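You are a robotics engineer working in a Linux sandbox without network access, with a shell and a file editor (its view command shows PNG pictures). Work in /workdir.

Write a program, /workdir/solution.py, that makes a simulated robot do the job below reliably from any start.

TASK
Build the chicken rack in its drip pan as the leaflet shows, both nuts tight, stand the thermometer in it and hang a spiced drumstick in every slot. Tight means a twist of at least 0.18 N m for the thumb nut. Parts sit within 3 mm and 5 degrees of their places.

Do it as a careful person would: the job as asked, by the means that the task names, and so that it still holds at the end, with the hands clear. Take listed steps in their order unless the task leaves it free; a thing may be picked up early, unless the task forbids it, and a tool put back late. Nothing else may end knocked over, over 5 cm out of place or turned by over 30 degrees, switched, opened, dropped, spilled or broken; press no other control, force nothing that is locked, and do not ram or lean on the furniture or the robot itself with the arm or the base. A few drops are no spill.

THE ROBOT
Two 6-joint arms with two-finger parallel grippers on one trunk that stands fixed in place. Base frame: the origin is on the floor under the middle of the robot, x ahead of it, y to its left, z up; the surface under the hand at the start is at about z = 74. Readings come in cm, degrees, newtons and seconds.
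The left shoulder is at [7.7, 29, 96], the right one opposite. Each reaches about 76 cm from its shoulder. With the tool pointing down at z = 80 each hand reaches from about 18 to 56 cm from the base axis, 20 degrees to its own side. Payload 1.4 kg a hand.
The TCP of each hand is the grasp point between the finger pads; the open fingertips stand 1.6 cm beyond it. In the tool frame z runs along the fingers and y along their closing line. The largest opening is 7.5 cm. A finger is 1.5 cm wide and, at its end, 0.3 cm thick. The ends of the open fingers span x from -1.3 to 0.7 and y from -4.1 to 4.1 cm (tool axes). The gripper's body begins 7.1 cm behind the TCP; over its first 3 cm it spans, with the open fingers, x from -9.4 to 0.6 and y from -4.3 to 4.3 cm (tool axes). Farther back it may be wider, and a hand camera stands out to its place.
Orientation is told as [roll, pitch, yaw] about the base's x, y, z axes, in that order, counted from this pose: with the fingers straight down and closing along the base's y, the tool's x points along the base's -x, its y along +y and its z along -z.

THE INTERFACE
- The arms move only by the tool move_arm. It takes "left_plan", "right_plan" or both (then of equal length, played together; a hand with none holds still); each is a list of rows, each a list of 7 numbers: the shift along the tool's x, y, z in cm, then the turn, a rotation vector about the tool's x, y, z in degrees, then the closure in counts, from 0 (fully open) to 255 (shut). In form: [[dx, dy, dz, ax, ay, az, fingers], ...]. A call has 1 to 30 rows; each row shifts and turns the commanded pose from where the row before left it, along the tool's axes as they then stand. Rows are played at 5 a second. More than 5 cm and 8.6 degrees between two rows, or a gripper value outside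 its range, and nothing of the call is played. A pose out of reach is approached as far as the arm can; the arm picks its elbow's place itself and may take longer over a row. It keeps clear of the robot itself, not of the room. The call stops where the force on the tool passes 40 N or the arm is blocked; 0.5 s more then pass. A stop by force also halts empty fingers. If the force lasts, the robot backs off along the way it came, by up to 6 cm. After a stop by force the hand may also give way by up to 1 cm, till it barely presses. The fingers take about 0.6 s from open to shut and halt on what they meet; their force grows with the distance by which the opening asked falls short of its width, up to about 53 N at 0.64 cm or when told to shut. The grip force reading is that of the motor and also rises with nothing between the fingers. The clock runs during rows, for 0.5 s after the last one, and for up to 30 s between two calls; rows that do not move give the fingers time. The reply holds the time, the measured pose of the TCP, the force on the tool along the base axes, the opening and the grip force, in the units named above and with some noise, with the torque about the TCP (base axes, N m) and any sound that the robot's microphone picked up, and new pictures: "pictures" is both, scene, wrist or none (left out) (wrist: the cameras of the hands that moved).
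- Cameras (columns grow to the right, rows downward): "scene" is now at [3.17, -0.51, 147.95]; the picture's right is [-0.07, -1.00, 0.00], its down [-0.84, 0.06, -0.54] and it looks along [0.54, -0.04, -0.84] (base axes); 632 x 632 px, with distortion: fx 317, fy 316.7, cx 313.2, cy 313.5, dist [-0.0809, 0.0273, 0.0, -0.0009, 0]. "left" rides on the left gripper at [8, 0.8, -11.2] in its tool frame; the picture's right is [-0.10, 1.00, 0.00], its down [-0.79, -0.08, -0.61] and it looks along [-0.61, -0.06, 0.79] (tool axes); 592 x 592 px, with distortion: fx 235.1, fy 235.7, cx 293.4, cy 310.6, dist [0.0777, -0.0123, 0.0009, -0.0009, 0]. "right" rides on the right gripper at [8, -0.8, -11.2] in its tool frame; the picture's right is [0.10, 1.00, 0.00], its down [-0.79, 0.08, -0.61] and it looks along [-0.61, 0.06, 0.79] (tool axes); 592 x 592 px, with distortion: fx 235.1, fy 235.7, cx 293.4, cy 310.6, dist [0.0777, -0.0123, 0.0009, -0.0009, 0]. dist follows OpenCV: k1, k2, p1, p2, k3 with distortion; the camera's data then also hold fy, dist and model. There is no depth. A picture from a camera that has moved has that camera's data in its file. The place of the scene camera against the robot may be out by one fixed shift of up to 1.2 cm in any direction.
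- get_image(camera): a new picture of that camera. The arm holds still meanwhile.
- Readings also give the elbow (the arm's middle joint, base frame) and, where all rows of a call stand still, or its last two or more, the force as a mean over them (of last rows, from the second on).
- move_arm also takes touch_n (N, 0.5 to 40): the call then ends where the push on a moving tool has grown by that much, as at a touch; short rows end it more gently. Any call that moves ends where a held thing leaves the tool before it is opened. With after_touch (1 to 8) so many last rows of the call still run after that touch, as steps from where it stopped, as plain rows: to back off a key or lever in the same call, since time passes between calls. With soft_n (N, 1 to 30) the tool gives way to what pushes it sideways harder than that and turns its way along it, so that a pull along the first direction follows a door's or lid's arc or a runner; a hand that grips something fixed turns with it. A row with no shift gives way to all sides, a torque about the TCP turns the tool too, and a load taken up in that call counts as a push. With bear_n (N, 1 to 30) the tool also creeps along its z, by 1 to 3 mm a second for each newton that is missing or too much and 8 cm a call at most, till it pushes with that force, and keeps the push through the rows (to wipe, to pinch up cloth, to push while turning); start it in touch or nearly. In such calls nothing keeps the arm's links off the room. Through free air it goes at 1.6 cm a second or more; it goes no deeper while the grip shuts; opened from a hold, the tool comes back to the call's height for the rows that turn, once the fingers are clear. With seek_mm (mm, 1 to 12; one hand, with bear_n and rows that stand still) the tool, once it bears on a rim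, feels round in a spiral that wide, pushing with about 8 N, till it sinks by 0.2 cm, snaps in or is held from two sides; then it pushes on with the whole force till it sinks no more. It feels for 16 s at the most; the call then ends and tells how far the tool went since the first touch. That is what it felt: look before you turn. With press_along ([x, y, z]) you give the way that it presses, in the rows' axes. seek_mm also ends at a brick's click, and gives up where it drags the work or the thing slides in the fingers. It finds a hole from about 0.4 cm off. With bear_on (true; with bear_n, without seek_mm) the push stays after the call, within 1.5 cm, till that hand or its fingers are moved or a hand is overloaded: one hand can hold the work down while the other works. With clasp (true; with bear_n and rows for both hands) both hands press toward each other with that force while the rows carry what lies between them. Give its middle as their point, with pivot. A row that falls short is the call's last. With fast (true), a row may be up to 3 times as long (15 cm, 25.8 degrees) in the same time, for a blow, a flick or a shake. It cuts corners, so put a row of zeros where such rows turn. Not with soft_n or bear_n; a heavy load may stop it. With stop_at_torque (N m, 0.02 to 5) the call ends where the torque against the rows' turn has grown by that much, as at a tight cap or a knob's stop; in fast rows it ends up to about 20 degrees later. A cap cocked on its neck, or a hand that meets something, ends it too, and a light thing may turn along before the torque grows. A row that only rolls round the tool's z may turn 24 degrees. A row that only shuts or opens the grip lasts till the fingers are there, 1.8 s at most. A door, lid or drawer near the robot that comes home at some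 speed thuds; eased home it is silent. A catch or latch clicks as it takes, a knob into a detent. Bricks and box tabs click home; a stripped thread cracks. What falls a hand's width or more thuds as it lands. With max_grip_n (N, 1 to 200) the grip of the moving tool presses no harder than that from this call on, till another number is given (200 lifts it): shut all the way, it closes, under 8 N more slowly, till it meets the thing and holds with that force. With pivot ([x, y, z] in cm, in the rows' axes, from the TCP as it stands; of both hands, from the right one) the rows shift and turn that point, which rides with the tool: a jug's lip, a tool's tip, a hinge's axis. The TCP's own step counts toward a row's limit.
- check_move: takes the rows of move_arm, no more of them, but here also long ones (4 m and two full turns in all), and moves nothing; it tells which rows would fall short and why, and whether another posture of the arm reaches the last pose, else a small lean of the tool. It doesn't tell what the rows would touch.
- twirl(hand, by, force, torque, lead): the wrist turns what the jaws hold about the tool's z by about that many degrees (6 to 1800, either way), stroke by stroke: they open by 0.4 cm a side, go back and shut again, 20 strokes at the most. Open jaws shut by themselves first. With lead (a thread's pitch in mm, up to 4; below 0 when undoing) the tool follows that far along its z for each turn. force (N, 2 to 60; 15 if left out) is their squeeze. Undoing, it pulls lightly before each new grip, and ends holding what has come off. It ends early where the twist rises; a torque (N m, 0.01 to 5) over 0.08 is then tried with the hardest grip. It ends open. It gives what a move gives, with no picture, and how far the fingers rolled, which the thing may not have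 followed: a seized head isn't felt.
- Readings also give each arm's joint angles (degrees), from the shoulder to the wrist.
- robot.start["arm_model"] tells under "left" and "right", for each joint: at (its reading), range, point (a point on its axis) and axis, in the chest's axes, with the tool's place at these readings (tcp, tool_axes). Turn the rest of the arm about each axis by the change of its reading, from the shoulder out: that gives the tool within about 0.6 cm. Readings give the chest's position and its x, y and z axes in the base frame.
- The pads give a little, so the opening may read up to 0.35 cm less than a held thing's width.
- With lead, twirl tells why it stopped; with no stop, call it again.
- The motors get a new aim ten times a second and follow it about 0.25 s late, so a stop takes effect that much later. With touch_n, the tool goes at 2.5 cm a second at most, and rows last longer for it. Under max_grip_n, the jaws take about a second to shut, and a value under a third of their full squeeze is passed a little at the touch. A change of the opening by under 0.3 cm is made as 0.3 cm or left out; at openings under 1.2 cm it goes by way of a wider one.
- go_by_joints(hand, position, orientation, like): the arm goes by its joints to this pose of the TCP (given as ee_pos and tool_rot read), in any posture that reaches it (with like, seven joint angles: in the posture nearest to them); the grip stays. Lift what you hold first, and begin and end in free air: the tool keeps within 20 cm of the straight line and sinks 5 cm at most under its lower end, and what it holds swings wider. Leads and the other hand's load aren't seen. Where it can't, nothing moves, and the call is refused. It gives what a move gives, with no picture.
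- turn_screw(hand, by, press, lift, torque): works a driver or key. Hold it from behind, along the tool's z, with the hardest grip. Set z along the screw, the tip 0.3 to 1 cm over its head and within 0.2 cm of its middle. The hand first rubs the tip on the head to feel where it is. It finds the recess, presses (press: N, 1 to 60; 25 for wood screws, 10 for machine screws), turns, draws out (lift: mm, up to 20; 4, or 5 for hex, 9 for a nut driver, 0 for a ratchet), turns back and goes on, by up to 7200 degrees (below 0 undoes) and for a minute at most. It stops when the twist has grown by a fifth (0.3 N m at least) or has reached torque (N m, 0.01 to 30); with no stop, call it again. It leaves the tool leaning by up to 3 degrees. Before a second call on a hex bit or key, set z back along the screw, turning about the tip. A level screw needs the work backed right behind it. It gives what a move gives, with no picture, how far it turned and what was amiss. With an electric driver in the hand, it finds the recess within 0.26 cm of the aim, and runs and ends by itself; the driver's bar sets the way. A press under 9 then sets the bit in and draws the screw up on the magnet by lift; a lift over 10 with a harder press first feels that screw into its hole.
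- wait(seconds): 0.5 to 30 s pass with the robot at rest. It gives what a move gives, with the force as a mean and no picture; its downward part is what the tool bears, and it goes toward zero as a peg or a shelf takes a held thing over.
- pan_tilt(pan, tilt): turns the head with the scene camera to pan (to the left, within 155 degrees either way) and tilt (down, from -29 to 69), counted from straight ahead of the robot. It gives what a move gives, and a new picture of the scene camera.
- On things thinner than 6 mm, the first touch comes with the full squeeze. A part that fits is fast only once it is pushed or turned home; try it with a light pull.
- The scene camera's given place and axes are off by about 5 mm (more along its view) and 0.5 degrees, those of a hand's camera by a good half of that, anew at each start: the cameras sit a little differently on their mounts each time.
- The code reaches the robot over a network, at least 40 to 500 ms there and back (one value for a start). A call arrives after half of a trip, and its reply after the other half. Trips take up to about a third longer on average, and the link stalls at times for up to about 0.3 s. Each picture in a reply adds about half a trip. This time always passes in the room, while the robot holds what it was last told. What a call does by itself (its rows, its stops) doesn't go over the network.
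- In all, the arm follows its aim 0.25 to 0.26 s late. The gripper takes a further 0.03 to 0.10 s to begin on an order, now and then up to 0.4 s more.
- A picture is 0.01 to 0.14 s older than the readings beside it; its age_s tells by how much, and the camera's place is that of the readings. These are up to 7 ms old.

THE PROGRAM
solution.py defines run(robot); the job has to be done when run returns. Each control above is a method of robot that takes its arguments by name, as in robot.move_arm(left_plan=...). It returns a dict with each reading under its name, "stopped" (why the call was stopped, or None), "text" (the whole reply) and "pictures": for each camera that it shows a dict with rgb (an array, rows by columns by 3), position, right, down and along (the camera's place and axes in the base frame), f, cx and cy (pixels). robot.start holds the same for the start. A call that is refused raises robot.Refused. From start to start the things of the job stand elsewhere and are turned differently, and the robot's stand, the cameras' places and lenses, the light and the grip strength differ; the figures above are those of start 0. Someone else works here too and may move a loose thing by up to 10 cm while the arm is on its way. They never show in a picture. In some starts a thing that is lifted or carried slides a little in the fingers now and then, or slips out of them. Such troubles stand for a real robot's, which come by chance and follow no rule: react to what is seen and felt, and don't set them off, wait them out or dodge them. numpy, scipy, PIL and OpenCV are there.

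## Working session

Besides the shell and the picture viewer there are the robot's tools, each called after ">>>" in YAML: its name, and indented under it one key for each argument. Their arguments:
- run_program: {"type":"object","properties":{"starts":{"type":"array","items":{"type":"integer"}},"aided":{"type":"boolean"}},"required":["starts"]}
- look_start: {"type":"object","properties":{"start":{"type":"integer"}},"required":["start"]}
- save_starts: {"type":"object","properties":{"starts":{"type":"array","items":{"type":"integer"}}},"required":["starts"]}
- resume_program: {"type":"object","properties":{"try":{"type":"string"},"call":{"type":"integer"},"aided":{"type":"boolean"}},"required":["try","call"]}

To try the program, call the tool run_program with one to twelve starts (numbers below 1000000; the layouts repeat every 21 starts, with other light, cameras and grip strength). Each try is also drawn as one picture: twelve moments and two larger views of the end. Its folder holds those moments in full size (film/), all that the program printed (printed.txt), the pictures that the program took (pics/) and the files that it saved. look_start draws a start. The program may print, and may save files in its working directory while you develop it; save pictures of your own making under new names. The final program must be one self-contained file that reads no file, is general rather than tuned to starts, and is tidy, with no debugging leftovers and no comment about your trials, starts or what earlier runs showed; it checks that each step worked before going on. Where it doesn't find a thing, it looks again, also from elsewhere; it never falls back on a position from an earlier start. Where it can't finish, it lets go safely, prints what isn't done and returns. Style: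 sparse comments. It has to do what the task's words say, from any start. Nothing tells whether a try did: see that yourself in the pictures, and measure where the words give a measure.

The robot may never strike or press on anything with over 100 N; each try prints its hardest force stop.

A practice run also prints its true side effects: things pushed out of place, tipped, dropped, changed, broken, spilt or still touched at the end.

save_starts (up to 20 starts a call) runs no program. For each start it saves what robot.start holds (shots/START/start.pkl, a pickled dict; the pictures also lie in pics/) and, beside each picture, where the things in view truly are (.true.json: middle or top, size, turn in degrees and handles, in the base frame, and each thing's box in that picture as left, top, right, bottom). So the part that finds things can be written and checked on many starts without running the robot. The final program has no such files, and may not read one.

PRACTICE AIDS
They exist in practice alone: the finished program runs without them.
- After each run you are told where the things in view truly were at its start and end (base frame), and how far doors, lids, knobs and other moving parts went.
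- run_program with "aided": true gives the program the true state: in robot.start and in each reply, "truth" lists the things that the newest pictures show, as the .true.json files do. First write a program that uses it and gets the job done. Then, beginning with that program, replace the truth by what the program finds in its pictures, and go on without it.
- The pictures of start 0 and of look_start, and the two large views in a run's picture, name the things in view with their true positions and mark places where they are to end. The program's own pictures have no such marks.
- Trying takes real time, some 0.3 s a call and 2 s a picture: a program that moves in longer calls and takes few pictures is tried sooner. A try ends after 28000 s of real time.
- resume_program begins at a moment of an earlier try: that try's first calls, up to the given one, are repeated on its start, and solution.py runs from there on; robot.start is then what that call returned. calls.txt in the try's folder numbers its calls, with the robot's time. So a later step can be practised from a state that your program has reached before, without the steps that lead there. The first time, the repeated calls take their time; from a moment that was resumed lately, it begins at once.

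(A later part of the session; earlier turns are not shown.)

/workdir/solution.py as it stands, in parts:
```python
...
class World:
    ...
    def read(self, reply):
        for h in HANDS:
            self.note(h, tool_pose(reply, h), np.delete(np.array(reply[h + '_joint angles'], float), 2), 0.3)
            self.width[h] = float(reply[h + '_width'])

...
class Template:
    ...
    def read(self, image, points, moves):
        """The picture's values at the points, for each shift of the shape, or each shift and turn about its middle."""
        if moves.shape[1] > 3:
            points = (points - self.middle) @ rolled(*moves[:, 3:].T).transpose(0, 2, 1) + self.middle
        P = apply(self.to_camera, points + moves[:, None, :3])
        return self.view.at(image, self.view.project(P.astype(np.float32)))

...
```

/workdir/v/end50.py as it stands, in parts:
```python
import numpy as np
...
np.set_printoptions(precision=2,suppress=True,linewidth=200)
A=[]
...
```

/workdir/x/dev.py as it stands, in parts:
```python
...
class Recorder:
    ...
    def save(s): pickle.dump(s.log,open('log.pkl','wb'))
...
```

>>> run_program:
  starts: [199,200,201,202,203,204,205,206,207,208,209,210]

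```text
start 199: the program ran to its end; ended at 2276 s after 1160 calls; force stops 0; side effects: none; picture: runs/050_start199/film.png
truly, at the start (base frame, cm): drip pan middle [56.2, -2.6, 75.0], turned -86.0 degrees; rack upright middle [43.1, -46.0, 82.2], turned -79.0 degrees; rack upright middle [57.2, -46.1, 82.2], turned -81.0 degrees; cross brace middle [51.0, 46.0, 74.6], turned -98.0 degrees; slotted rail middle [54.0, 35.0, 75.0], turned -94.0 degrees; oven thermometer middle [75.2, -35.5, 75.8], turned 24.0 degrees; spiced drumstick middle [42.1, 18.8, 76.5], turned 178.0 degrees; spiced drumstick middle [49.1, 18.6, 76.5], turned 178.0 degrees; spiced drumstick middle [56.1, 18.4, 76.5], turned 178.0 degrees; spiced drumstick middle [63.1, 18.2, 76.5], turned 178.0 degrees; spiced drumstick middle [70.1, 18.1, 76.5], turned 178.0 degrees; spiced drumstick middle [40.9, -22.0, 76.5], turned 0.0 degrees; spiced drumstick middle [47.9, -22.0, 76.5], turned 0.0 degrees; spiced drumstick middle [54.9, -22.0, 76.5], turned 0.0 degrees; spiced drumstick middle [61.9, -22.0, 76.5], turned 0.0 degrees; spiced drumstick middle [68.9, -22.0, 76.5], turned 0.0 degrees
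truly, at the end (base frame, cm): drip pan middle [46.2, -1.7, 75.0], turned -87.0 degrees; rack upright middle [59.5, -1.0, 82.6], turned -87.0 degrees; rack upright middle [32.9, -2.5, 82.6], turned 93.0 degrees; cross brace middle [46.2, -1.8, 76.2], turned -87.0 degrees; slotted rail middle [46.1, -1.7, 90.2], turned -87.0 degrees; oven thermometer middle [46.1, -1.6, 88.3], turned -14.0 degrees; spiced drumstick middle [55.3, 2.1, 85.0], turned 26.0 degrees; spiced drumstick middle [50.5, 1.8, 85.0], turned 26.0 degrees; spiced drumstick middle [46.1, 1.6, 85.0], turned 16.0 degrees; spiced drumstick middle [41.5, 1.4, 85.0], turned 15.0 degrees; spiced drumstick middle [36.8, 1.1, 85.0], turned 39.0 degrees; spiced drumstick middle [55.7, -4.6, 85.0], turned 113.0 degrees; spiced drumstick middle [51.0, -4.8, 85.0], turned 74.0 degrees; spiced drumstick middle [46.5, -5.1, 85.0], turned 159.0 degrees; spiced drumstick middle [41.8, -5.4, 85.0], turned 159.0 degrees; spiced drumstick middle [37.0, -5.6, 85.0], turned 159.0 degrees
Trouble with the rail: the rail has been moved.
The rack is built and loaded.

start 200: the program ran to its end; ended at 2076 s after 1152 calls; force stops 0; side effects: none; picture: runs/050_start200/film.png
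truly, at the start (base frame, cm): drip pan middle [46.7, -2.4, 75.0], turned -91.0 degrees; rack upright middle [32.1, -36.5, 82.2], turned -68.0 degrees; rack upright middle [42.8, -38.5, 82.2], turned -83.0 degrees; cross brace middle [40.6, 44.3, 74.6], turned -93.0 degrees; slotted rail middle [43.8, 33.8, 75.0], turned -86.0 degrees; oven thermometer middle [67.5, -39.6, 75.8], turned -35.0 degrees; spiced drumstick middle [32.6, 18.1, 76.5], turned 176.0 degrees; spiced drumstick middle [39.6, 17.7, 76.5], turned 176.0 degrees; spiced drumstick middle [46.6, 17.2, 76.5], turned 176.0 degrees; spiced drumstick middle [53.6, 16.8, 76.5], turned 176.0 degrees; spiced drumstick middle [60.5, 16.4, 76.5], turned 176.0 degrees; spiced drumstick middle [32.8, -22.7, 76.5], turned 6.0 degrees; spiced drumstick middle [39.8, -22.0, 76.5], turned 6.0 degrees; spiced drumstick middle [46.7, -21.2, 76.5], turned 6.0 degrees; spiced drumstick middle [53.7, -20.4, 76.5], turned 6.0 degrees; spiced drumstick middle [60.6, -19.6, 76.5], turned 6.0 degrees
truly, at the end (base frame, cm): drip pan middle [46.7, -2.4, 75.0], turned -91.0 degrees; rack upright middle [33.3, -2.2, 82.6], turned -91.0 degrees; rack upright middle [60.1, -2.5, 82.6], turned -91.0 degrees; cross brace middle [46.7, -2.4, 76.2], turned 57.0 degrees; slotted rail middle [46.6, -2.4, 90.2], turned -91.0 degrees; oven thermometer middle [46.6, -2.4, 88.3], turned 98.0 degrees; spiced drumstick middle [42.0, 0.9, 85.0], turned 11.0 degrees; spiced drumstick middle [55.9, 1.0, 85.0], turned 23.0 degrees; spiced drumstick middle [51.2, 1.0, 85.0], turned 24.0 degrees; spiced drumstick middle [46.7, 1.0, 85.0], turned 23.0 degrees; spiced drumstick middle [37.6, 1.0, 85.0], turned -24.0 degrees; spiced drumstick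 middle [55.9, -5.9, 85.0], turned 122.0 degrees; spiced drumstick middle [51.1, -5.8, 85.0], turned 44.0 degrees; spiced drumstick middle [46.5, -5.8, 85.0], turned 155.0 degrees; spiced drumstick middle [42.1, -5.8, 85.0], turned 167.0 degrees; spiced drumstick middle [37.4, -5.6, 85.0], turned -168.0 degrees
Trouble with the brace: stopped in row 11 (left hand): the held thing left the tool; the commanded pose is now the measured one.
The rack is built and loaded.

start 201: the program ran to its end; ended at 2093 s after 991 calls; force stops 0; side effects: none; picture: runs/050_start201/film.png
truly, at the start (base frame, cm): drip pan middle [38.7, -1.9, 75.0], turned 88.0 degrees; rack upright middle [25.0, -39.5, 82.2], turned -75.0 degrees; rack upright middle [33.5, -40.3, 82.2], turned -87.0 degrees; cross brace middle [43.5, 43.1, 74.6], turned -87.0 degrees; slotted rail middle [41.7, 33.4, 75.0], turned -97.0 degrees; oven thermometer middle [41.4, -47.4, 75.8], turned -134.0 degrees; spiced drumstick middle [28.1, 16.3, 76.5], turned -180.0 degrees; spiced drumstick middle [35.1, 16.3, 76.5], turned -180.0 degrees; spiced drumstick middle [42.1, 16.3, 76.5], turned -180.0 degrees; spiced drumstick middle [49.1, 16.3, 76.5], turned -180.0 degrees; spiced drumstick middle [56.1, 16.3, 76.5], turned -180.0 degrees; spiced drumstick middle [28.1, -22.8, 76.5], turned 3.0 degrees; spiced drumstick middle [35.1, -22.5, 76.5], turned 3.0 degrees; spiced drumstick middle [42.1, -22.2, 76.5], turned 3.0 degrees; spiced drumstick middle [49.1, -21.8, 76.5], turned 3.0 degrees; spiced drumstick middle [56.1, -21.5, 76.5], turned 3.0 degrees
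truly, at the end (base frame, cm): drip pan middle [38.7, -1.8, 75.0], turned 88.0 degrees; rack upright middle [25.3, -1.5, 82.6], turned -92.0 degrees; rack upright middle [52.0, -2.2, 82.6], turned 88.0 degrees; cross brace middle [38.6, -1.9, 76.2], turned -92.0 degrees; slotted rail middle [38.6, -1.8, 90.2], turned -91.0 degrees; oven thermometer middle [38.7, -1.8, 88.3], turned 117.0 degrees; spiced drumstick middle [29.5, 1.8, 85.0], turned -26.0 degrees; spiced drumstick middle [38.8, 1.6, 85.0], turned 10.0 degrees; spiced drumstick middle [43.4, 1.5, 85.0], turned 10.0 degrees; spiced drumstick middle [47.9, 1.3, 85.0], turned 22.0 degrees; spiced drumstick middle [34.1, 1.7, 85.0], turned 59.0 degrees; spiced drumstick middle [43.2, -5.4, 85.0], turned 179.0 degrees; spiced drumstick middle [47.9, -5.5, 85.0], turned 155.0 degrees; spiced drumstick middle [38.6, -5.3, 85.0], turned -169.0 degrees; spiced drumstick middle [29.4, -5.1, 85.0], turned -158.0 degrees; spiced drumstick middle [33.9, -5.1, 85.0], turned -169.0 degrees
The rack is built and loaded.

start 202: the program ran to its end; ended at 2393 s after 1048 calls; force stops 0; side effects: none; picture: runs/050_start202/film.png
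truly, at the start (base frame, cm): drip pan middle [48.9, -3.3, 75.0], turned -90.0 degrees; rack upright middle [33.9, -43.8, 82.2], turned -93.0 degrees; rack upright middle [39.0, -43.0, 82.2], turned -94.0 degrees; cross brace middle [44.3, 44.1, 74.6], turned -85.0 degrees; slotted rail middle [47.8, 33.7, 75.0], turned -90.0 degrees; oven thermometer middle [66.1, -52.1, 75.8], turned -152.0 degrees; spiced drumstick middle [34.7, 16.6, 76.5], turned -174.0 degrees; spiced drumstick middle [41.7, 17.4, 76.5], turned -174.0 degrees; spiced drumstick middle [48.6, 18.2, 76.5], turned -174.0 degrees; spiced drumstick middle [55.6, 19.0, 76.5], turned -174.0 degrees; spiced drumstick middle [62.5, 19.8, 76.5], turned -174.0 degrees; spiced drumstick middle [37.4, -24.7, 76.5], turned 2.0 degrees; spiced drumstick middle [44.4, -24.5, 76.5], turned 2.0 degrees; spiced drumstick middle [51.4, -24.3, 76.5], turned 2.0 degrees; spiced drumstick middle [58.4, -24.1, 76.5], turned 2.0 degrees; spiced drumstick middle [65.4, -23.8, 76.5], turned 2.0 degrees
truly, at the end (base frame, cm): drip pan middle [44.3, -3.9, 75.0], turned -90.0 degrees; rack upright middle [31.0, -4.0, 82.6], turned -90.0 degrees; rack upright middle [57.7, -3.9, 82.6], turned -90.0 degrees; cross brace middle [44.3, -4.0, 76.2], turned -90.0 degrees; slotted rail middle [44.3, -3.9, 90.2], turned -90.0 degrees; oven thermometer middle [44.3, -3.8, 88.3], turned -151.0 degrees; spiced drumstick middle [39.7, -0.6, 85.0], turned 12.0 degrees; spiced drumstick middle [44.3, -0.7, 85.0], turned 24.0 degrees; spiced drumstick middle [53.4, -0.5, 85.0], turned 25.0 degrees; spiced drumstick middle [49.1, -0.5, 85.0], turned 24.0 degrees; spiced drumstick middle [35.0, -0.6, 85.0], turned 99.0 degrees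; spiced drumstick middle [53.6, -7.3, 85.0], turned 144.0 degrees; spiced drumstick middle [49.1, -7.3, 85.0], turned 156.0 degrees; spiced drumstick middle [44.4, -7.4, 85.0], turned 156.0 degrees; spiced drumstick middle [39.8, -7.3, 85.0], turned 168.0 degrees; spiced drumstick middle [35.0, -7.3, 85.0], turned 156.0 degrees
Trouble with the near upright: stopped in row 7 (right hand): the held thing left the tool; the commanded pose is now the measured one.
The rack is built and loaded.

start 203: the program ran to its end; ended at 1782 s after 971 calls; force stops 0; side effects: none; picture: runs/050_start203/film.png
truly, at the start (base frame, cm): drip pan middle [42.6, -1.2, 75.0], turned -90.0 degrees; rack upright middle [26.2, -37.5, 82.2], turned -87.0 degrees; rack upright middle [33.8, -37.6, 82.2], turned -103.0 degrees; cross brace middle [37.4, 45.6, 74.6], turned 87.0 degrees; slotted rail middle [38.1, 34.2, 75.0], turned -103.0 degrees; oven thermometer middle [56.3, -34.0, 75.8], turned 77.0 degrees; spiced drumstick middle [26.6, 17.3, 76.5], turned 180.0 degrees; spiced drumstick middle [33.6, 17.3, 76.5], turned 180.0 degrees; spiced drumstick middle [40.6, 17.2, 76.5], turned 180.0 degrees; spiced drumstick middle [47.6, 17.2, 76.5], turned 180.0 degrees; spiced drumstick middle [54.6, 17.2, 76.5], turned 180.0 degrees; spiced drumstick middle [27.8, -23.4, 76.5], turned 5.0 degrees; spiced drumstick middle [34.7, -22.7, 76.5], turned 5.0 degrees; spiced drumstick middle [41.7, -22.1, 76.5], turned 5.0 degrees; spiced drumstick middle [48.7, -21.4, 76.5], turned 5.0 degrees; spiced drumstick middle [55.7, -20.8, 76.5], turned 5.0 degrees
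truly, at the end (base frame, cm): drip pan middle [42.6, -1.2, 75.0], turned -90.0 degrees; rack upright middle [56.0, -1.2, 82.6], turned -90.0 degrees; rack upright middle [29.3, -1.2, 82.6], turned -90.0 degrees; cross brace middle [42.6, -1.2, 76.2], turned 90.0 degrees; slotted rail middle [42.6, -1.2, 90.2], turned -90.0 degrees; oven thermometer middle [42.6, -1.1, 88.3], turned 116.0 degrees; spiced drumstick middle [33.4, 2.2, 85.0], turned -25.0 degrees; spiced drumstick middle [37.9, 2.2, 85.0], turned -25.0 degrees; spiced drumstick middle [42.7, 2.2, 85.0], turned 12.0 degrees; spiced drumstick middle [47.3, 2.2, 85.0], turned 25.0 degrees; spiced drumstick middle [51.8, 2.2, 85.0], turned 23.0 degrees; spiced drumstick middle [47.2, -4.6, 85.0], turned 180.0 degrees; spiced drumstick middle [51.8, -4.5, 85.0], turned 144.0 degrees; spiced drumstick middle [42.6, -4.7, 85.0], turned 168.0 degrees; spiced drumstick middle [37.9, -4.7, 85.0], turned -180.0 degrees; spiced drumstick middle [33.3, -4.6, 85.0], turned -168.0 degrees
The rack is built and loaded.

start 204: the program ran to its end; ended at 2119 s after 1025 calls; force stops 0; side effects: none; picture: runs/050_start204/film.png
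truly, at the start (base frame, cm): drip pan middle [45.1, -3.2, 75.0], turned -90.0 degrees; rack upright middle [32.1, -45.6, 82.2], turned -89.0 degrees; rack upright middle [39.5, -39.9, 82.2], turned -89.0 degrees; cross brace middle [43.2, 41.9, 74.6], turned -86.0 degrees; slotted rail middle [56.4, 31.0, 75.0], turned -96.0 degrees; oven thermometer middle [65.3, -33.4, 75.8], turned 122.0 degrees; spiced drumstick middle [33.2, 14.8, 76.5], turned -180.0 degrees; spiced drumstick middle [40.2, 14.8, 76.5], turned -180.0 degrees; spiced drumstick middle [47.2, 14.8, 76.5], turned -180.0 degrees; spiced drumstick middle [54.2, 14.8, 76.5], turned -180.0 degrees; spiced drumstick middle [61.2, 14.8, 76.5], turned -180.0 degrees; spiced drumstick middle [29.4, -25.4, 76.5], turned 4.0 degrees; spiced drumstick middle [36.4, -24.9, 76.5], turned 4.0 degrees; spiced drumstick middle [43.4, -24.5, 76.5], turned 4.0 degrees; spiced drumstick middle [50.3, -24.0, 76.5], turned 4.0 degrees; spiced drumstick middle [57.3, -23.5, 76.5], turned 4.0 degrees
truly, at the end (base frame, cm): drip pan middle [45.1, -3.2, 75.0], turned -90.0 degrees; rack upright middle [31.8, -3.2, 82.6], turned -90.0 degrees; rack upright middle [58.5, -3.3, 82.6], turned -91.0 degrees; cross brace middle [45.2, -3.3, 76.2], turned -90.0 degrees; slotted rail middle [45.1, -3.2, 90.2], turned -90.0 degrees; oven thermometer middle [45.2, -3.2, 88.3], turned 151.0 degrees; spiced drumstick middle [40.7, 0.1, 85.0], turned 95.0 degrees; spiced drumstick middle [45.2, 0.1, 85.0], turned 12.0 degrees; spiced drumstick middle [54.2, 0.2, 85.0], turned 70.0 degrees; spiced drumstick middle [49.8, 0.1, 85.0], turned 23.0 degrees; spiced drumstick middle [36.0, 0.1, 85.0], turned 59.0 degrees; spiced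 drumstick middle [45.2, -6.6, 85.0], turned 157.0 degrees; spiced drumstick middle [49.9, -6.6, 85.0], turned 157.0 degrees; spiced drumstick middle [54.4, -6.6, 85.0], turned 120.0 degrees; spiced drumstick middle [40.7, -6.6, 85.0], turned 168.0 degrees; spiced drumstick middle [35.8, -6.6, 85.0], turned -168.0 degrees
Trouble with the near nut: the nut has been moved.
The rack is built and loaded.

start 205: the program ran to its end; ended at 2170 s after 985 calls; force stops 0; side effects: none; picture: runs/050_start205/film.png
truly, at the start (base frame, cm): drip pan middle [41.0, -3.7, 75.0], turned -86.0 degrees; rack upright middle [25.5, -42.8, 82.2], turned -102.0 degrees; rack upright middle [38.4, -37.4, 82.2], turned -109.0 degrees; cross brace middle [34.4, 45.0, 74.6], turned 102.0 degrees; slotted rail middle [40.0, 32.2, 75.0], turned 99.0 degrees; spiced drumstick middle [26.0, 14.3, 76.5], turned -180.0 degrees; spiced drumstick middle [33.0, 14.3, 76.5], turned -180.0 degrees; spiced drumstick middle [40.0, 14.3, 76.5], turned -180.0 degrees; spiced drumstick middle [47.0, 14.3, 76.5], turned -180.0 degrees; spiced drumstick middle [54.0, 14.3, 76.5], turned -180.0 degrees; spiced drumstick middle [25.7, -22.8, 76.5], turned -1.0 degrees; spiced drumstick middle [32.7, -22.9, 76.5], turned -1.0 degrees; spiced drumstick middle [39.7, -23.0, 76.5], turned -1.0 degrees; spiced drumstick middle [46.7, -23.1, 76.5], turned -1.0 degrees; spiced drumstick middle [53.7, -23.1, 76.5], turned -1.0 degrees; thumb nut middle [44.7, -48.7, 74.9], turned 5.0 degrees
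truly, at the end (base frame, cm): drip pan middle [41.0, -3.7, 75.0], turned -86.0 degrees; rack upright middle [27.7, -4.7, 82.6], turned -86.0 degrees; rack upright middle [54.3, -2.7, 82.6], turned -86.0 degrees; cross brace middle [41.0, -3.8, 76.2], turned 94.0 degrees; slotted rail middle [40.9, -3.7, 90.2], turned 94.0 degrees; oven thermometer middle [41.0, -3.7, 88.3], turned 128.0 degrees; spiced drumstick middle [31.4, -1.0, 85.0], turned -34.0 degrees; spiced drumstick middle [36.1, -0.7, 85.0], turned -20.0 degrees; spiced drumstick middle [40.7, -0.3, 85.0], turned 4.0 degrees; spiced drumstick middle [49.9, 0.4, 85.0], turned 27.0 degrees; spiced drumstick middle [45.2, 0.1, 85.0], turned 16.0 degrees; spiced drumstick middle [41.4, -7.2, 85.0], turned -175.0 degrees; spiced drumstick middle [45.9, -6.7, 85.0], turned 160.0 degrees; spiced drumstick middle [50.3, -6.6, 85.0], turned 148.0 degrees; spiced drumstick middle [36.5, -7.6, 85.0], turned 172.0 degrees; spiced drumstick middle [32.0, -7.9, 85.0], turned -163.0 degrees
The rack is built and loaded.

start 206: the program ran to its end; ended at 1945 s after 1062 calls; force stops 0; side effects: none; picture: runs/050_start206/film.png
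truly, at the start (base frame, cm): drip pan middle [52.1, -5.6, 75.0], turned -91.0 degrees; rack upright middle [36.5, -40.2, 82.2], turned -93.0 degrees; rack upright middle [49.2, -41.1, 82.2], turned -71.0 degrees; cross brace middle [44.6, 46.2, 74.6], turned 83.0 degrees; slotted rail middle [53.6, 33.3, 75.0], turned -105.0 degrees; oven thermometer middle [37.3, -50.4, 75.8], turned 178.0 degrees; spiced drumstick middle [37.3, 14.0, 76.5], turned 177.0 degrees; spiced drumstick middle [44.3, 13.7, 76.5], turned 177.0 degrees; spiced drumstick middle [51.3, 13.4, 76.5], turned 177.0 degrees; spiced drumstick middle [58.3, 13.1, 76.5], turned 177.0 degrees; spiced drumstick middle [65.3, 12.8, 76.5], turned 177.0 degrees; spiced drumstick middle [38.2, -23.6, 76.5], turned 1.0 degrees; spiced drumstick middle [45.2, -23.5, 76.5], turned 1.0 degrees; spiced drumstick middle [52.2, -23.3, 76.5], turned 1.0 degrees; spiced drumstick middle [59.2, -23.2, 76.5], turned 1.0 degrees; spiced drumstick middle [66.2, -23.0, 76.5], turned 1.0 degrees
truly, at the end (base frame, cm): drip pan middle [43.7, -4.8, 75.0], turned -91.0 degrees; rack upright middle [30.4, -4.6, 82.6], turned -91.0 degrees; rack upright middle [57.1, -5.1, 82.6], turned -91.0 degrees; cross brace middle [43.7, -4.8, 76.2], turned 89.0 degrees; slotted rail middle [43.7, -4.8, 90.2], turned -91.0 degrees; oven thermometer middle [43.8, -4.8, 88.3], turned 126.0 degrees; spiced drumstick middle [53.1, -1.6, 85.0], turned 25.0 degrees; spiced drumstick middle [48.6, -1.6, 85.0], turned 22.0 degrees; spiced drumstick middle [43.8, -1.5, 85.0], turned 10.0 degrees; spiced drumstick middle [39.1, -1.5, 85.0], turned 11.0 degrees; spiced drumstick middle [34.5, -1.3, 85.0], turned 9.0 degrees; spiced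 drumstick middle [53.0, -8.5, 85.0], turned 143.0 degrees; spiced drumstick middle [48.4, -8.3, 85.0], turned 155.0 degrees; spiced drumstick middle [43.6, -8.4, 85.0], turned 179.0 degrees; spiced drumstick middle [38.9, -8.0, 85.0], turned -170.0 degrees; spiced drumstick middle [34.4, -8.0, 85.0], turned 155.0 degrees
The rack is built and loaded.

start 207: the program ran to its end; ended at 2067 s after 925 calls; force stops 0; side effects: none; picture: runs/050_start207/film.png
truly, at the start (base frame, cm): drip pan middle [37.3, -1.6, 75.0], turned -89.0 degrees; rack upright middle [25.3, -45.1, 82.2], turned -70.0 degrees; rack upright middle [43.4, -42.5, 82.2], turned -77.0 degrees; cross brace middle [44.3, 45.6, 74.6], turned -91.0 degrees; slotted rail middle [46.4, 34.6, 75.0], turned -93.0 degrees; oven thermometer middle [63.8, -45.3, 75.8], turned 141.0 degrees; spiced drumstick middle [24.4, 19.3, 76.5], turned 177.0 degrees; spiced drumstick middle [31.4, 19.0, 76.5], turned 177.0 degrees; spiced drumstick middle [38.4, 18.6, 76.5], turned 177.0 degrees; spiced drumstick middle [45.4, 18.3, 76.5], turned 177.0 degrees; spiced drumstick middle [52.4, 18.0, 76.5], turned 177.0 degrees; spiced drumstick middle [26.5, -26.1, 76.5], turned 1.0 degrees; spiced drumstick middle [33.5, -26.0, 76.5], turned 1.0 degrees; spiced drumstick middle [40.5, -25.9, 76.5], turned 1.0 degrees; spiced drumstick middle [47.5, -25.7, 76.5], turned 1.0 degrees; spiced drumstick middle [54.5, -25.6, 76.5], turned 1.0 degrees
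truly, at the end (base frame, cm): drip pan middle [37.3, -1.6, 75.0], turned -89.0 degrees; rack upright middle [24.0, -1.8, 82.6], turned -89.0 degrees; rack upright middle [50.6, -1.3, 82.6], turned -89.0 degrees; cross brace middle [37.3, -1.6, 76.2], turned -89.0 degrees; slotted rail middle [37.3, -1.5, 90.2], turned -89.0 degrees; oven thermometer middle [37.3, -1.6, 88.3], turned 172.0 degrees; spiced drumstick middle [28.2, 1.6, 85.0], turned -24.0 degrees; spiced drumstick middle [32.8, 1.8, 85.0], turned -23.0 degrees; spiced drumstick middle [37.3, 1.8, 85.0], turned -25.0 degrees; spiced drumstick middle [46.6, 2.0, 85.0], turned 23.0 degrees; spiced drumstick middle [42.0, 1.8, 85.0], turned 13.0 degrees; spiced drumstick middle [37.5, -4.9, 85.0], turned -180.0 degrees; spiced drumstick middle [46.7, -4.8, 85.0], turned 158.0 degrees; spiced drumstick middle [42.1, -4.8, 85.0], turned 169.0 degrees; spiced drumstick middle [32.9, -5.0, 85.0], turned -179.0 degrees; spiced drumstick middle [28.2, -5.1, 85.0], turned -167.0 degrees
The rack is built and loaded.

start 208: the program ran to its end; ended at 1824 s after 963 calls; force stops 0; side effects: none; picture: runs/050_start208/film.png
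truly, at the start (base frame, cm): drip pan middle [38.5, -2.6, 75.0], turned -83.0 degrees; rack upright middle [25.2, -41.5, 82.2], turned -89.0 degrees; rack upright middle [33.6, -45.6, 82.2], turned -88.0 degrees; cross brace middle [41.8, 44.8, 74.6], turned 69.0 degrees; slotted rail middle [41.0, 31.9, 75.0], turned -86.0 degrees; oven thermometer middle [34.6, -35.4, 75.8], turned 77.0 degrees; spiced drumstick middle [24.8, 16.7, 76.5], turned 180.0 degrees; spiced drumstick middle [31.8, 16.6, 76.5], turned 180.0 degrees; spiced drumstick middle [38.8, 16.6, 76.5], turned 180.0 degrees; spiced drumstick middle [45.8, 16.5, 76.5], turned 180.0 degrees; spiced drumstick middle [52.8, 16.5, 76.5], turned 180.0 degrees; spiced drumstick middle [27.0, -22.4, 76.5], turned 1.0 degrees; spiced drumstick middle [34.0, -22.3, 76.5], turned 1.0 degrees; spiced drumstick middle [41.0, -22.2, 76.5], turned 1.0 degrees; spiced drumstick middle [48.0, -22.2, 76.5], turned 1.0 degrees; spiced drumstick middle [55.0, -22.1, 76.5], turned 1.0 degrees
truly, at the end (base frame, cm): drip pan middle [38.5, -2.6, 75.0], turned -83.0 degrees; rack upright middle [25.3, -4.3, 82.6], turned -83.0 degrees; rack upright middle [51.8, -0.9, 82.6], turned -83.0 degrees; cross brace middle [38.5, -2.6, 76.2], turned 97.0 degrees; slotted rail middle [38.5, -2.6, 90.2], turned -83.0 degrees; oven thermometer middle [38.5, -2.6, 88.3], turned 177.0 degrees; spiced drumstick middle [29.1, -0.5, 85.0], turned -29.0 degrees; spiced drumstick middle [33.5, 0.1, 85.0], turned -30.0 degrees; spiced drumstick middle [38.2, 0.7, 85.0], turned 7.0 degrees; spiced drumstick middle [42.5, 1.3, 85.0], turned 7.0 degrees; spiced drumstick middle [47.3, 1.9, 85.0], turned 19.0 degrees; spiced drumstick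 middle [39.0, -6.0, 85.0], turned -173.0 degrees; spiced drumstick middle [48.1, -4.9, 85.0], turned 151.0 degrees; spiced drumstick middle [43.5, -5.4, 85.0], turned 163.0 degrees; spiced drumstick middle [34.3, -6.5, 85.0], turned -172.0 degrees; spiced drumstick middle [29.8, -7.1, 85.0], turned -173.0 degrees
The rack is built and loaded.

start 209: the program ran to its end; ended at 1868 s after 1031 calls; force stops 0; side effects: none; picture: runs/050_start209/film.png
truly, at the start (base frame, cm): drip pan middle [52.6, -5.0, 75.0], turned -90.0 degrees; rack upright middle [38.6, -38.5, 82.2], turned -90.0 degrees; rack upright middle [47.4, -43.7, 82.2], turned -78.0 degrees; cross brace middle [50.2, 42.5, 74.6], turned 88.0 degrees; slotted rail middle [52.0, 30.6, 75.0], turned 92.0 degrees; oven thermometer middle [53.5, -37.3, 75.8], turned -5.0 degrees; spiced drumstick middle [37.4, 16.4, 76.5], turned 176.0 degrees; spiced drumstick middle [44.4, 16.0, 76.5], turned 176.0 degrees; spiced drumstick middle [51.4, 15.6, 76.5], turned 176.0 degrees; spiced drumstick middle [58.4, 15.1, 76.5], turned 176.0 degrees; spiced drumstick middle [65.4, 14.7, 76.5], turned 176.0 degrees; spiced drumstick middle [35.8, -23.1, 76.5], turned 2.0 degrees; spiced drumstick middle [42.8, -22.9, 76.5], turned 2.0 degrees; spiced drumstick middle [49.8, -22.6, 76.5], turned 2.0 degrees; spiced drumstick middle [56.8, -22.4, 76.5], turned 2.0 degrees; spiced drumstick middle [63.8, -22.1, 76.5], turned 2.0 degrees
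truly, at the end (base frame, cm): drip pan middle [45.0, -3.5, 75.0], turned -90.0 degrees; rack upright middle [31.7, -3.5, 82.6], turned -90.0 degrees; rack upright middle [58.4, -3.5, 82.6], turned -91.0 degrees; cross brace middle [45.1, -3.6, 76.2], turned 90.0 degrees; slotted rail middle [45.0, -3.5, 90.2], turned 90.0 degrees; oven thermometer middle [45.1, -3.4, 88.3], turned 114.0 degrees; spiced drumstick middle [54.3, -0.1, 85.0], turned 24.0 degrees; spiced drumstick middle [45.1, -0.1, 85.0], turned 12.0 degrees; spiced drumstick middle [49.7, -0.1, 85.0], turned 23.0 degrees; spiced drumstick middle [40.3, -0.1, 85.0], turned 83.0 degrees; spiced drumstick middle [35.8, -0.1, 85.0], turned 36.0 degrees; spiced drumstick middle [54.1, -6.9, 85.0], turned 144.0 degrees; spiced drumstick middle [49.8, -6.9, 85.0], turned 157.0 degrees; spiced drumstick middle [45.2, -7.0, 85.0], turned 156.0 degrees; spiced drumstick middle [40.4, -6.9, 85.0], turned 168.0 degrees; spiced drumstick middle [36.0, -7.0, 85.0], turned 108.0 degrees
Trouble with drumstick 9: the drumstick is not where it was.
The rack is built and loaded.

start 210: the program ran to its end; ended at 2125 s after 1032 calls; force stops 0; side effects: none; picture: runs/050_start210/film.png
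truly, at the start (base frame, cm): drip pan middle [49.7, -4.8, 75.0], turned -92.0 degrees; rack upright middle [36.8, -39.0, 82.2], turned -87.0 degrees; rack upright middle [45.5, -37.5, 82.2], turned -61.0 degrees; cross brace middle [44.8, 44.5, 74.6], turned -93.0 degrees; slotted rail middle [59.7, 33.6, 75.0], turned -98.0 degrees; oven thermometer middle [34.4, -49.8, 75.8], turned 75.0 degrees; spiced drumstick middle [36.7, 16.1, 76.5], turned 178.0 degrees; spiced drumstick middle [43.7, 15.8, 76.5], turned 178.0 degrees; spiced drumstick middle [50.7, 15.6, 76.5], turned 178.0 degrees; spiced drumstick middle [57.7, 15.3, 76.5], turned 178.0 degrees; spiced drumstick middle [64.6, 15.0, 76.5], turned 178.0 degrees; spiced drumstick middle [35.9, -22.5, 76.5], turned -2.0 degrees; spiced drumstick middle [42.9, -22.7, 76.5], turned -2.0 degrees; spiced drumstick middle [49.9, -23.0, 76.5], turned -2.0 degrees; spiced drumstick middle [56.8, -23.3, 76.5], turned -2.0 degrees; spiced drumstick middle [63.8, -23.6, 76.5], turned -2.0 degrees
truly, at the end (base frame, cm): drip pan middle [44.5, -3.4, 75.0], turned -92.0 degrees; rack upright middle [31.2, -2.9, 82.6], turned -92.0 degrees; rack upright middle [57.9, -4.0, 82.6], turned -92.0 degrees; cross brace middle [44.5, -3.5, 76.2], turned -92.0 degrees; slotted rail middle [44.5, -3.4, 90.2], turned -92.0 degrees; oven thermometer middle [44.6, -3.3, 88.3], turned 162.0 degrees; spiced drumstick middle [53.8, -0.4, 85.0], turned 22.0 degrees; spiced drumstick middle [49.3, -0.3, 85.0], turned 22.0 degrees; spiced drumstick middle [44.8, -0.1, 85.0], turned 21.0 degrees; spiced drumstick middle [40.2, 0.2, 85.0], turned 9.0 degrees; spiced drumstick middle [35.5, 0.2, 85.0], turned 8.0 degrees; spiced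 drumstick middle [53.8, -7.0, 85.0], turned 131.0 degrees; spiced drumstick middle [49.1, -7.0, 85.0], turned 154.0 degrees; spiced drumstick middle [44.6, -6.8, 85.0], turned 155.0 degrees; spiced drumstick middle [39.9, -6.7, 85.0], turned 166.0 degrees; spiced drumstick middle [35.0, -6.4, 85.0], turned 154.0 degrees
The rack is built and loaded.
```

```bash
cd /workdir; cmp solution.py old/final49.py && cmp solution.py runs/050_start200/solution.py && echo same
python - <<'E'
s=open('/workdir/v/end49.py').read()
D='''D={199:"46.2 -1.7 59.5 -1 32.9 -2.5 46.2 -1.8 46.1 -1.7 46.1 -1.6 55.3 2.1 50.5 1.8 46.1 1.6 41.5 1.4 36.8 1.1 55.7 -4.6 51 -4.8 46.5 -5.1 41.8 -5.4 37 -5.6",
200:"46.7 -2.4 33.3 -2.2 60.1 -2.5 46.7 -2.4 46.6 -2.4 46.6 -2.4 42 .9 55.9 1 51.2 1 46.7 1 37.6 1 55.9 -5.9 51.1 -5.8 46.5 -5.8 42.1 -5.8 37.4 -5.6",
201:"38.7 -1.8 25.3 -1.5 52 -2.2 38.6 -1.9 38.6 -1.8 38.7 -1.8 29.5 1.8 38.8 1.6 43.4 1.5 47.9 1.3 34.1 1.7 43.2 -5.4 47.9 -5.5 38.6 -5.3 29.4 -5.1 33.9 -5.1",
202:"44.3 -3.9 31 -4 57.7 -3.9 44.3 -4 44.3 -3.9 44.3 -3.8 39.7 -.6 44.3 -.7 53.4 -.5 49.1 -.5 35 -.6 53.6 -7.3 49.1 -7.3 44.4 -7.4 39.8 -7.3 35 -7.3",
203:"42.6 -1.2 56 -1.2 29.3 -1.2 42.6 -1.2 42.6 -1.2 42.6 -1.1 33.4 2.2 37.9 2.2 42.7 2.2 47.3 2.2 51.8 2.2 47.2 -4.6 51.8 -4.5 42.6 -4.7 37.9 -4.7 33.3 -4.6",
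204:"45.1 -3.2 31.8 -3.2 58.5 -3.3 45.2 -3.3 45.1 -3.2 45.2 -3.2 40.7 .1 45.2 .1 54.2 .2 49.8 .1 36 .1 45.2 -6.6 49.9 -6.6 54.4 -6.6 40.7 -6.6 35.8 -6.6",
205:"41 -3.7 27.7 -4.7 54.3 -2.7 41 -3.8 40.9 -3.7 41 -3.7 31.4 -1 36.1 -.7 40.7 -.3 49.9 .4 45.2 .1 41.4 -7.2 45.9 -6.7 50.3 -6.6 36.5 -7.6 32 -7.9",
206:"43.7 -4.8 30.4 -4.6 57.1 -5.1 43.7 -4.8 43.7 -4.8 43.8 -4.8 53.1 -1.6 48.6 -1.6 43.8 -1.5 39.1 -1.5 34.5 -1.3 53 -8.5 48.4 -8.3 43.6 -8.4 38.9 -8 34.4 -8",
207:"37.3 -1.6 24 -1.8 50.6 -1.3 37.3 -1.6 37.3 -1.5 37.3 -1.6 28.2 1.6 32.8 1.8 37.3 1.8 46.6 2 42 1.8 37.5 -4.9 46.7 -4.8 42.1 -4.8 32.9 -5 28.2 -5.1",
208:"38.5 -2.6 25.3 -4.3 51.8 -.9 38.5 -2.6 38.5 -2.6 38.5 -2.6 29.1 -.5 33.5 .1 38.2 .7 42.5 1.3 47.3 1.9 39 -6 48.1 -4.9 43.5 -5.4 34.3 -6.5 29.8 -7.1",
209:"45 -3.5 31.7 -3.5 58.4 -3.5 45.1 -3.6 45 -3.5 45.1 -3.4 54.3 -.1 45.1 -.1 49.7 -.1 40.3 -.1 35.8 -.1 54.1 -6.9 49.8 -6.9 45.2 -7 40.4 -6.9 36 -7",
210:"44.5 -3.4 31.2 -2.9 57.9 -4 44.5 -3.5 44.5 -3.4 44.6 -3.3 53.8 -.4 49.3 -.3 44.8 -.1 40.2 .2 35.5 .2 53.8 -7 49.1 -7 44.6 -6.8 39.9 -6.7 35 -6.4"}
'''
open('/workdir/v/end50.py','w').write('import numpy as np\n'+D+s[s.index('np.set_print'):])
E
v/py v/end50.py; v/py - <<'E'
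from PIL import Image
import glob,os
S=Image.new('RGB',(6*300,2*500+600))
for k,s in enumerate(range(199,211)):
    im=Image.open(sorted(glob.glob(f'runs/050_start{s}/film/*'))[-1])
    S.paste(im.crop((288,140,363,265)).resize((300,500),Image.LANCZOS),(300*(k%6),500*(k//6)))
P=sorted(glob.glob('runs/050_start200/pics/*_right.png')+glob.glob('runs/050_start200/pics/*_left.png'),key=lambda p:int(os.path.basename(p).split('_')[0]))
for k,p in enumerate(P[-2:]): S.paste(Image.open(p).rotate(180).crop((0,200,592,592)).resize((900,600),Image.LANCZOS),(900*k,1000))
S.save('v/a.png')
E
```

```text
same
199 frame off max 0.14 slots 10 worst drumstick vs rail 0.23 vs pan 0.21
200 frame off max 0.10 slots 10 worst drumstick vs rail 0.19 vs pan 0.20
201 frame off max 0.14 slots 10 worst drumstick vs rail 0.20 vs pan 0.14
202 frame off max 0.11 slots 10 worst drumstick vs rail 0.21 vs pan 0.21
203 frame off max 0.10 slots 10 worst drumstick vs rail 0.14 vs pan 0.14
204 frame off max 0.14 slots 10 worst drumstick vs rail 0.22 vs pan 0.22
205 frame off max 0.10 slots 10 worst drumstick vs rail 0.27 vs pan 0.24
206 frame off max 0.11 slots 10 worst drumstick vs rail 0.26 vs pan 0.26
207 frame off max 0.11 slots 10 worst drumstick vs rail 0.25 vs pan 0.19
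208 frame off max 0.09 slots 10 worst drumstick vs rail 0.19 vs pan 0.19
209 frame off max 0.14 slots 10 worst drumstick vs rail 0.22 vs pan 0.22
210 frame off max 0.14 slots 10 worst drumstick vs rail 0.30 vs pan 0.30
3.3862862316686497 0.07829363789398013 [3.2  3.27 3.4  3.51 3.6 ]
```

View /workdir/v/a.png

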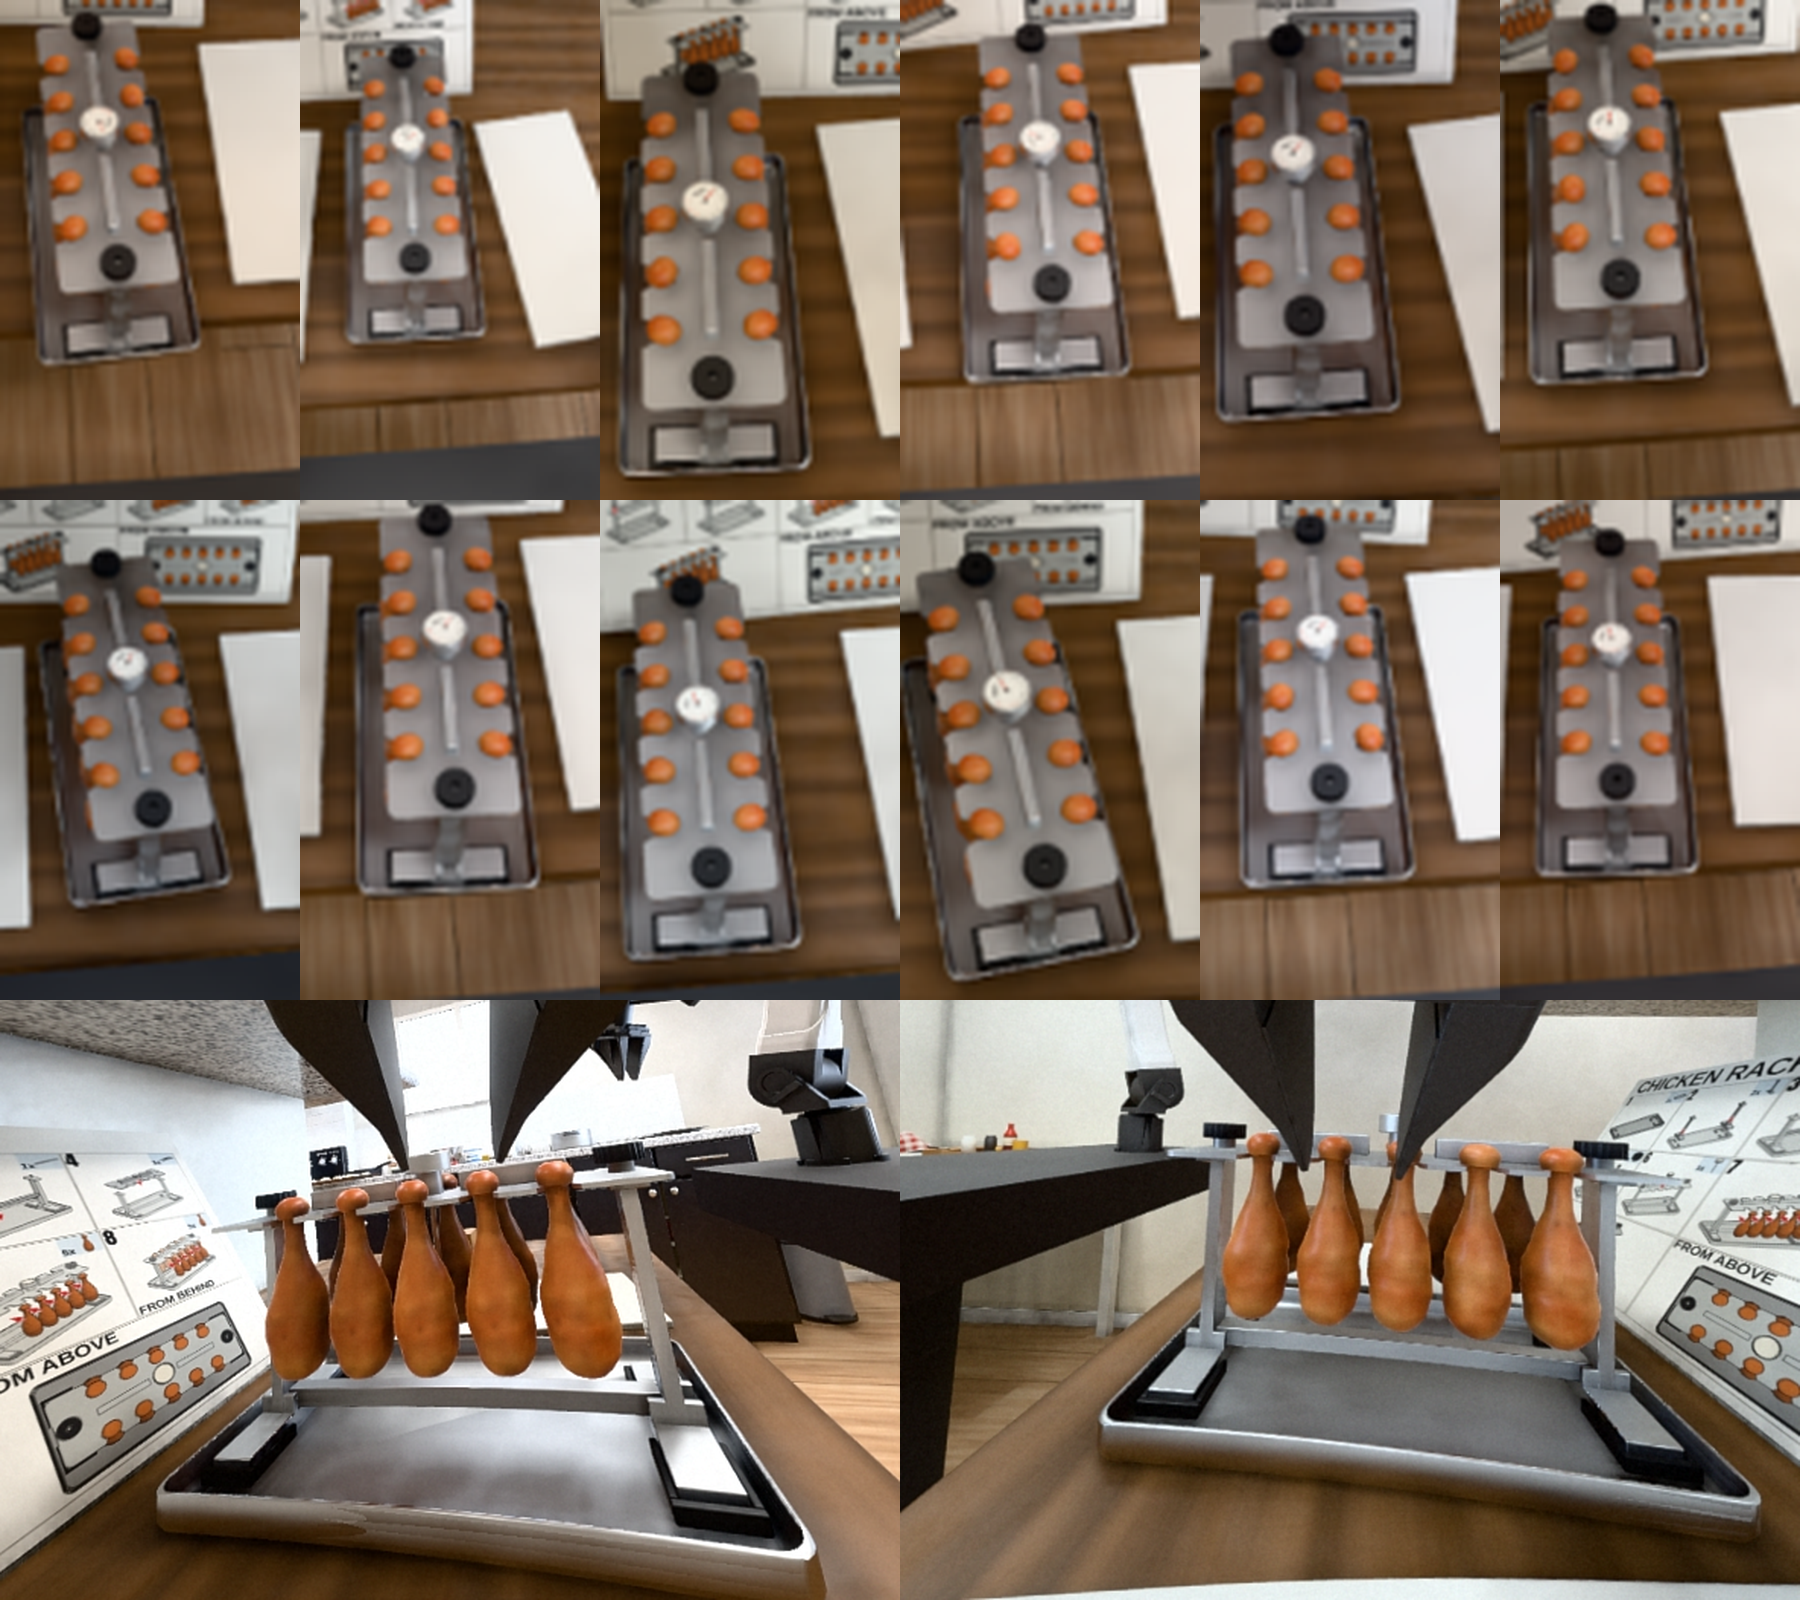

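```bash
cd /workdir && cmp solution.py old/final49.py && echo identical && python3 -m py_compile solution.py && echo compiles && wc -l solution.py && grep -nE "open\(|pickle|truth|imwrite|imread|np\.load|np\.save|^import|^from" solution.py
```

```text
identical
compiles
2834 solution.py
7:import collections
8:import contextlib
9:import copy
10:import functools
11:import itertools
12:import math
14:import cv2
15:import numpy as np
16:from scipy.linalg import block_diag
17:from scipy.spatial import ConvexHull
18:from scipy.spatial.distance import cdist
```

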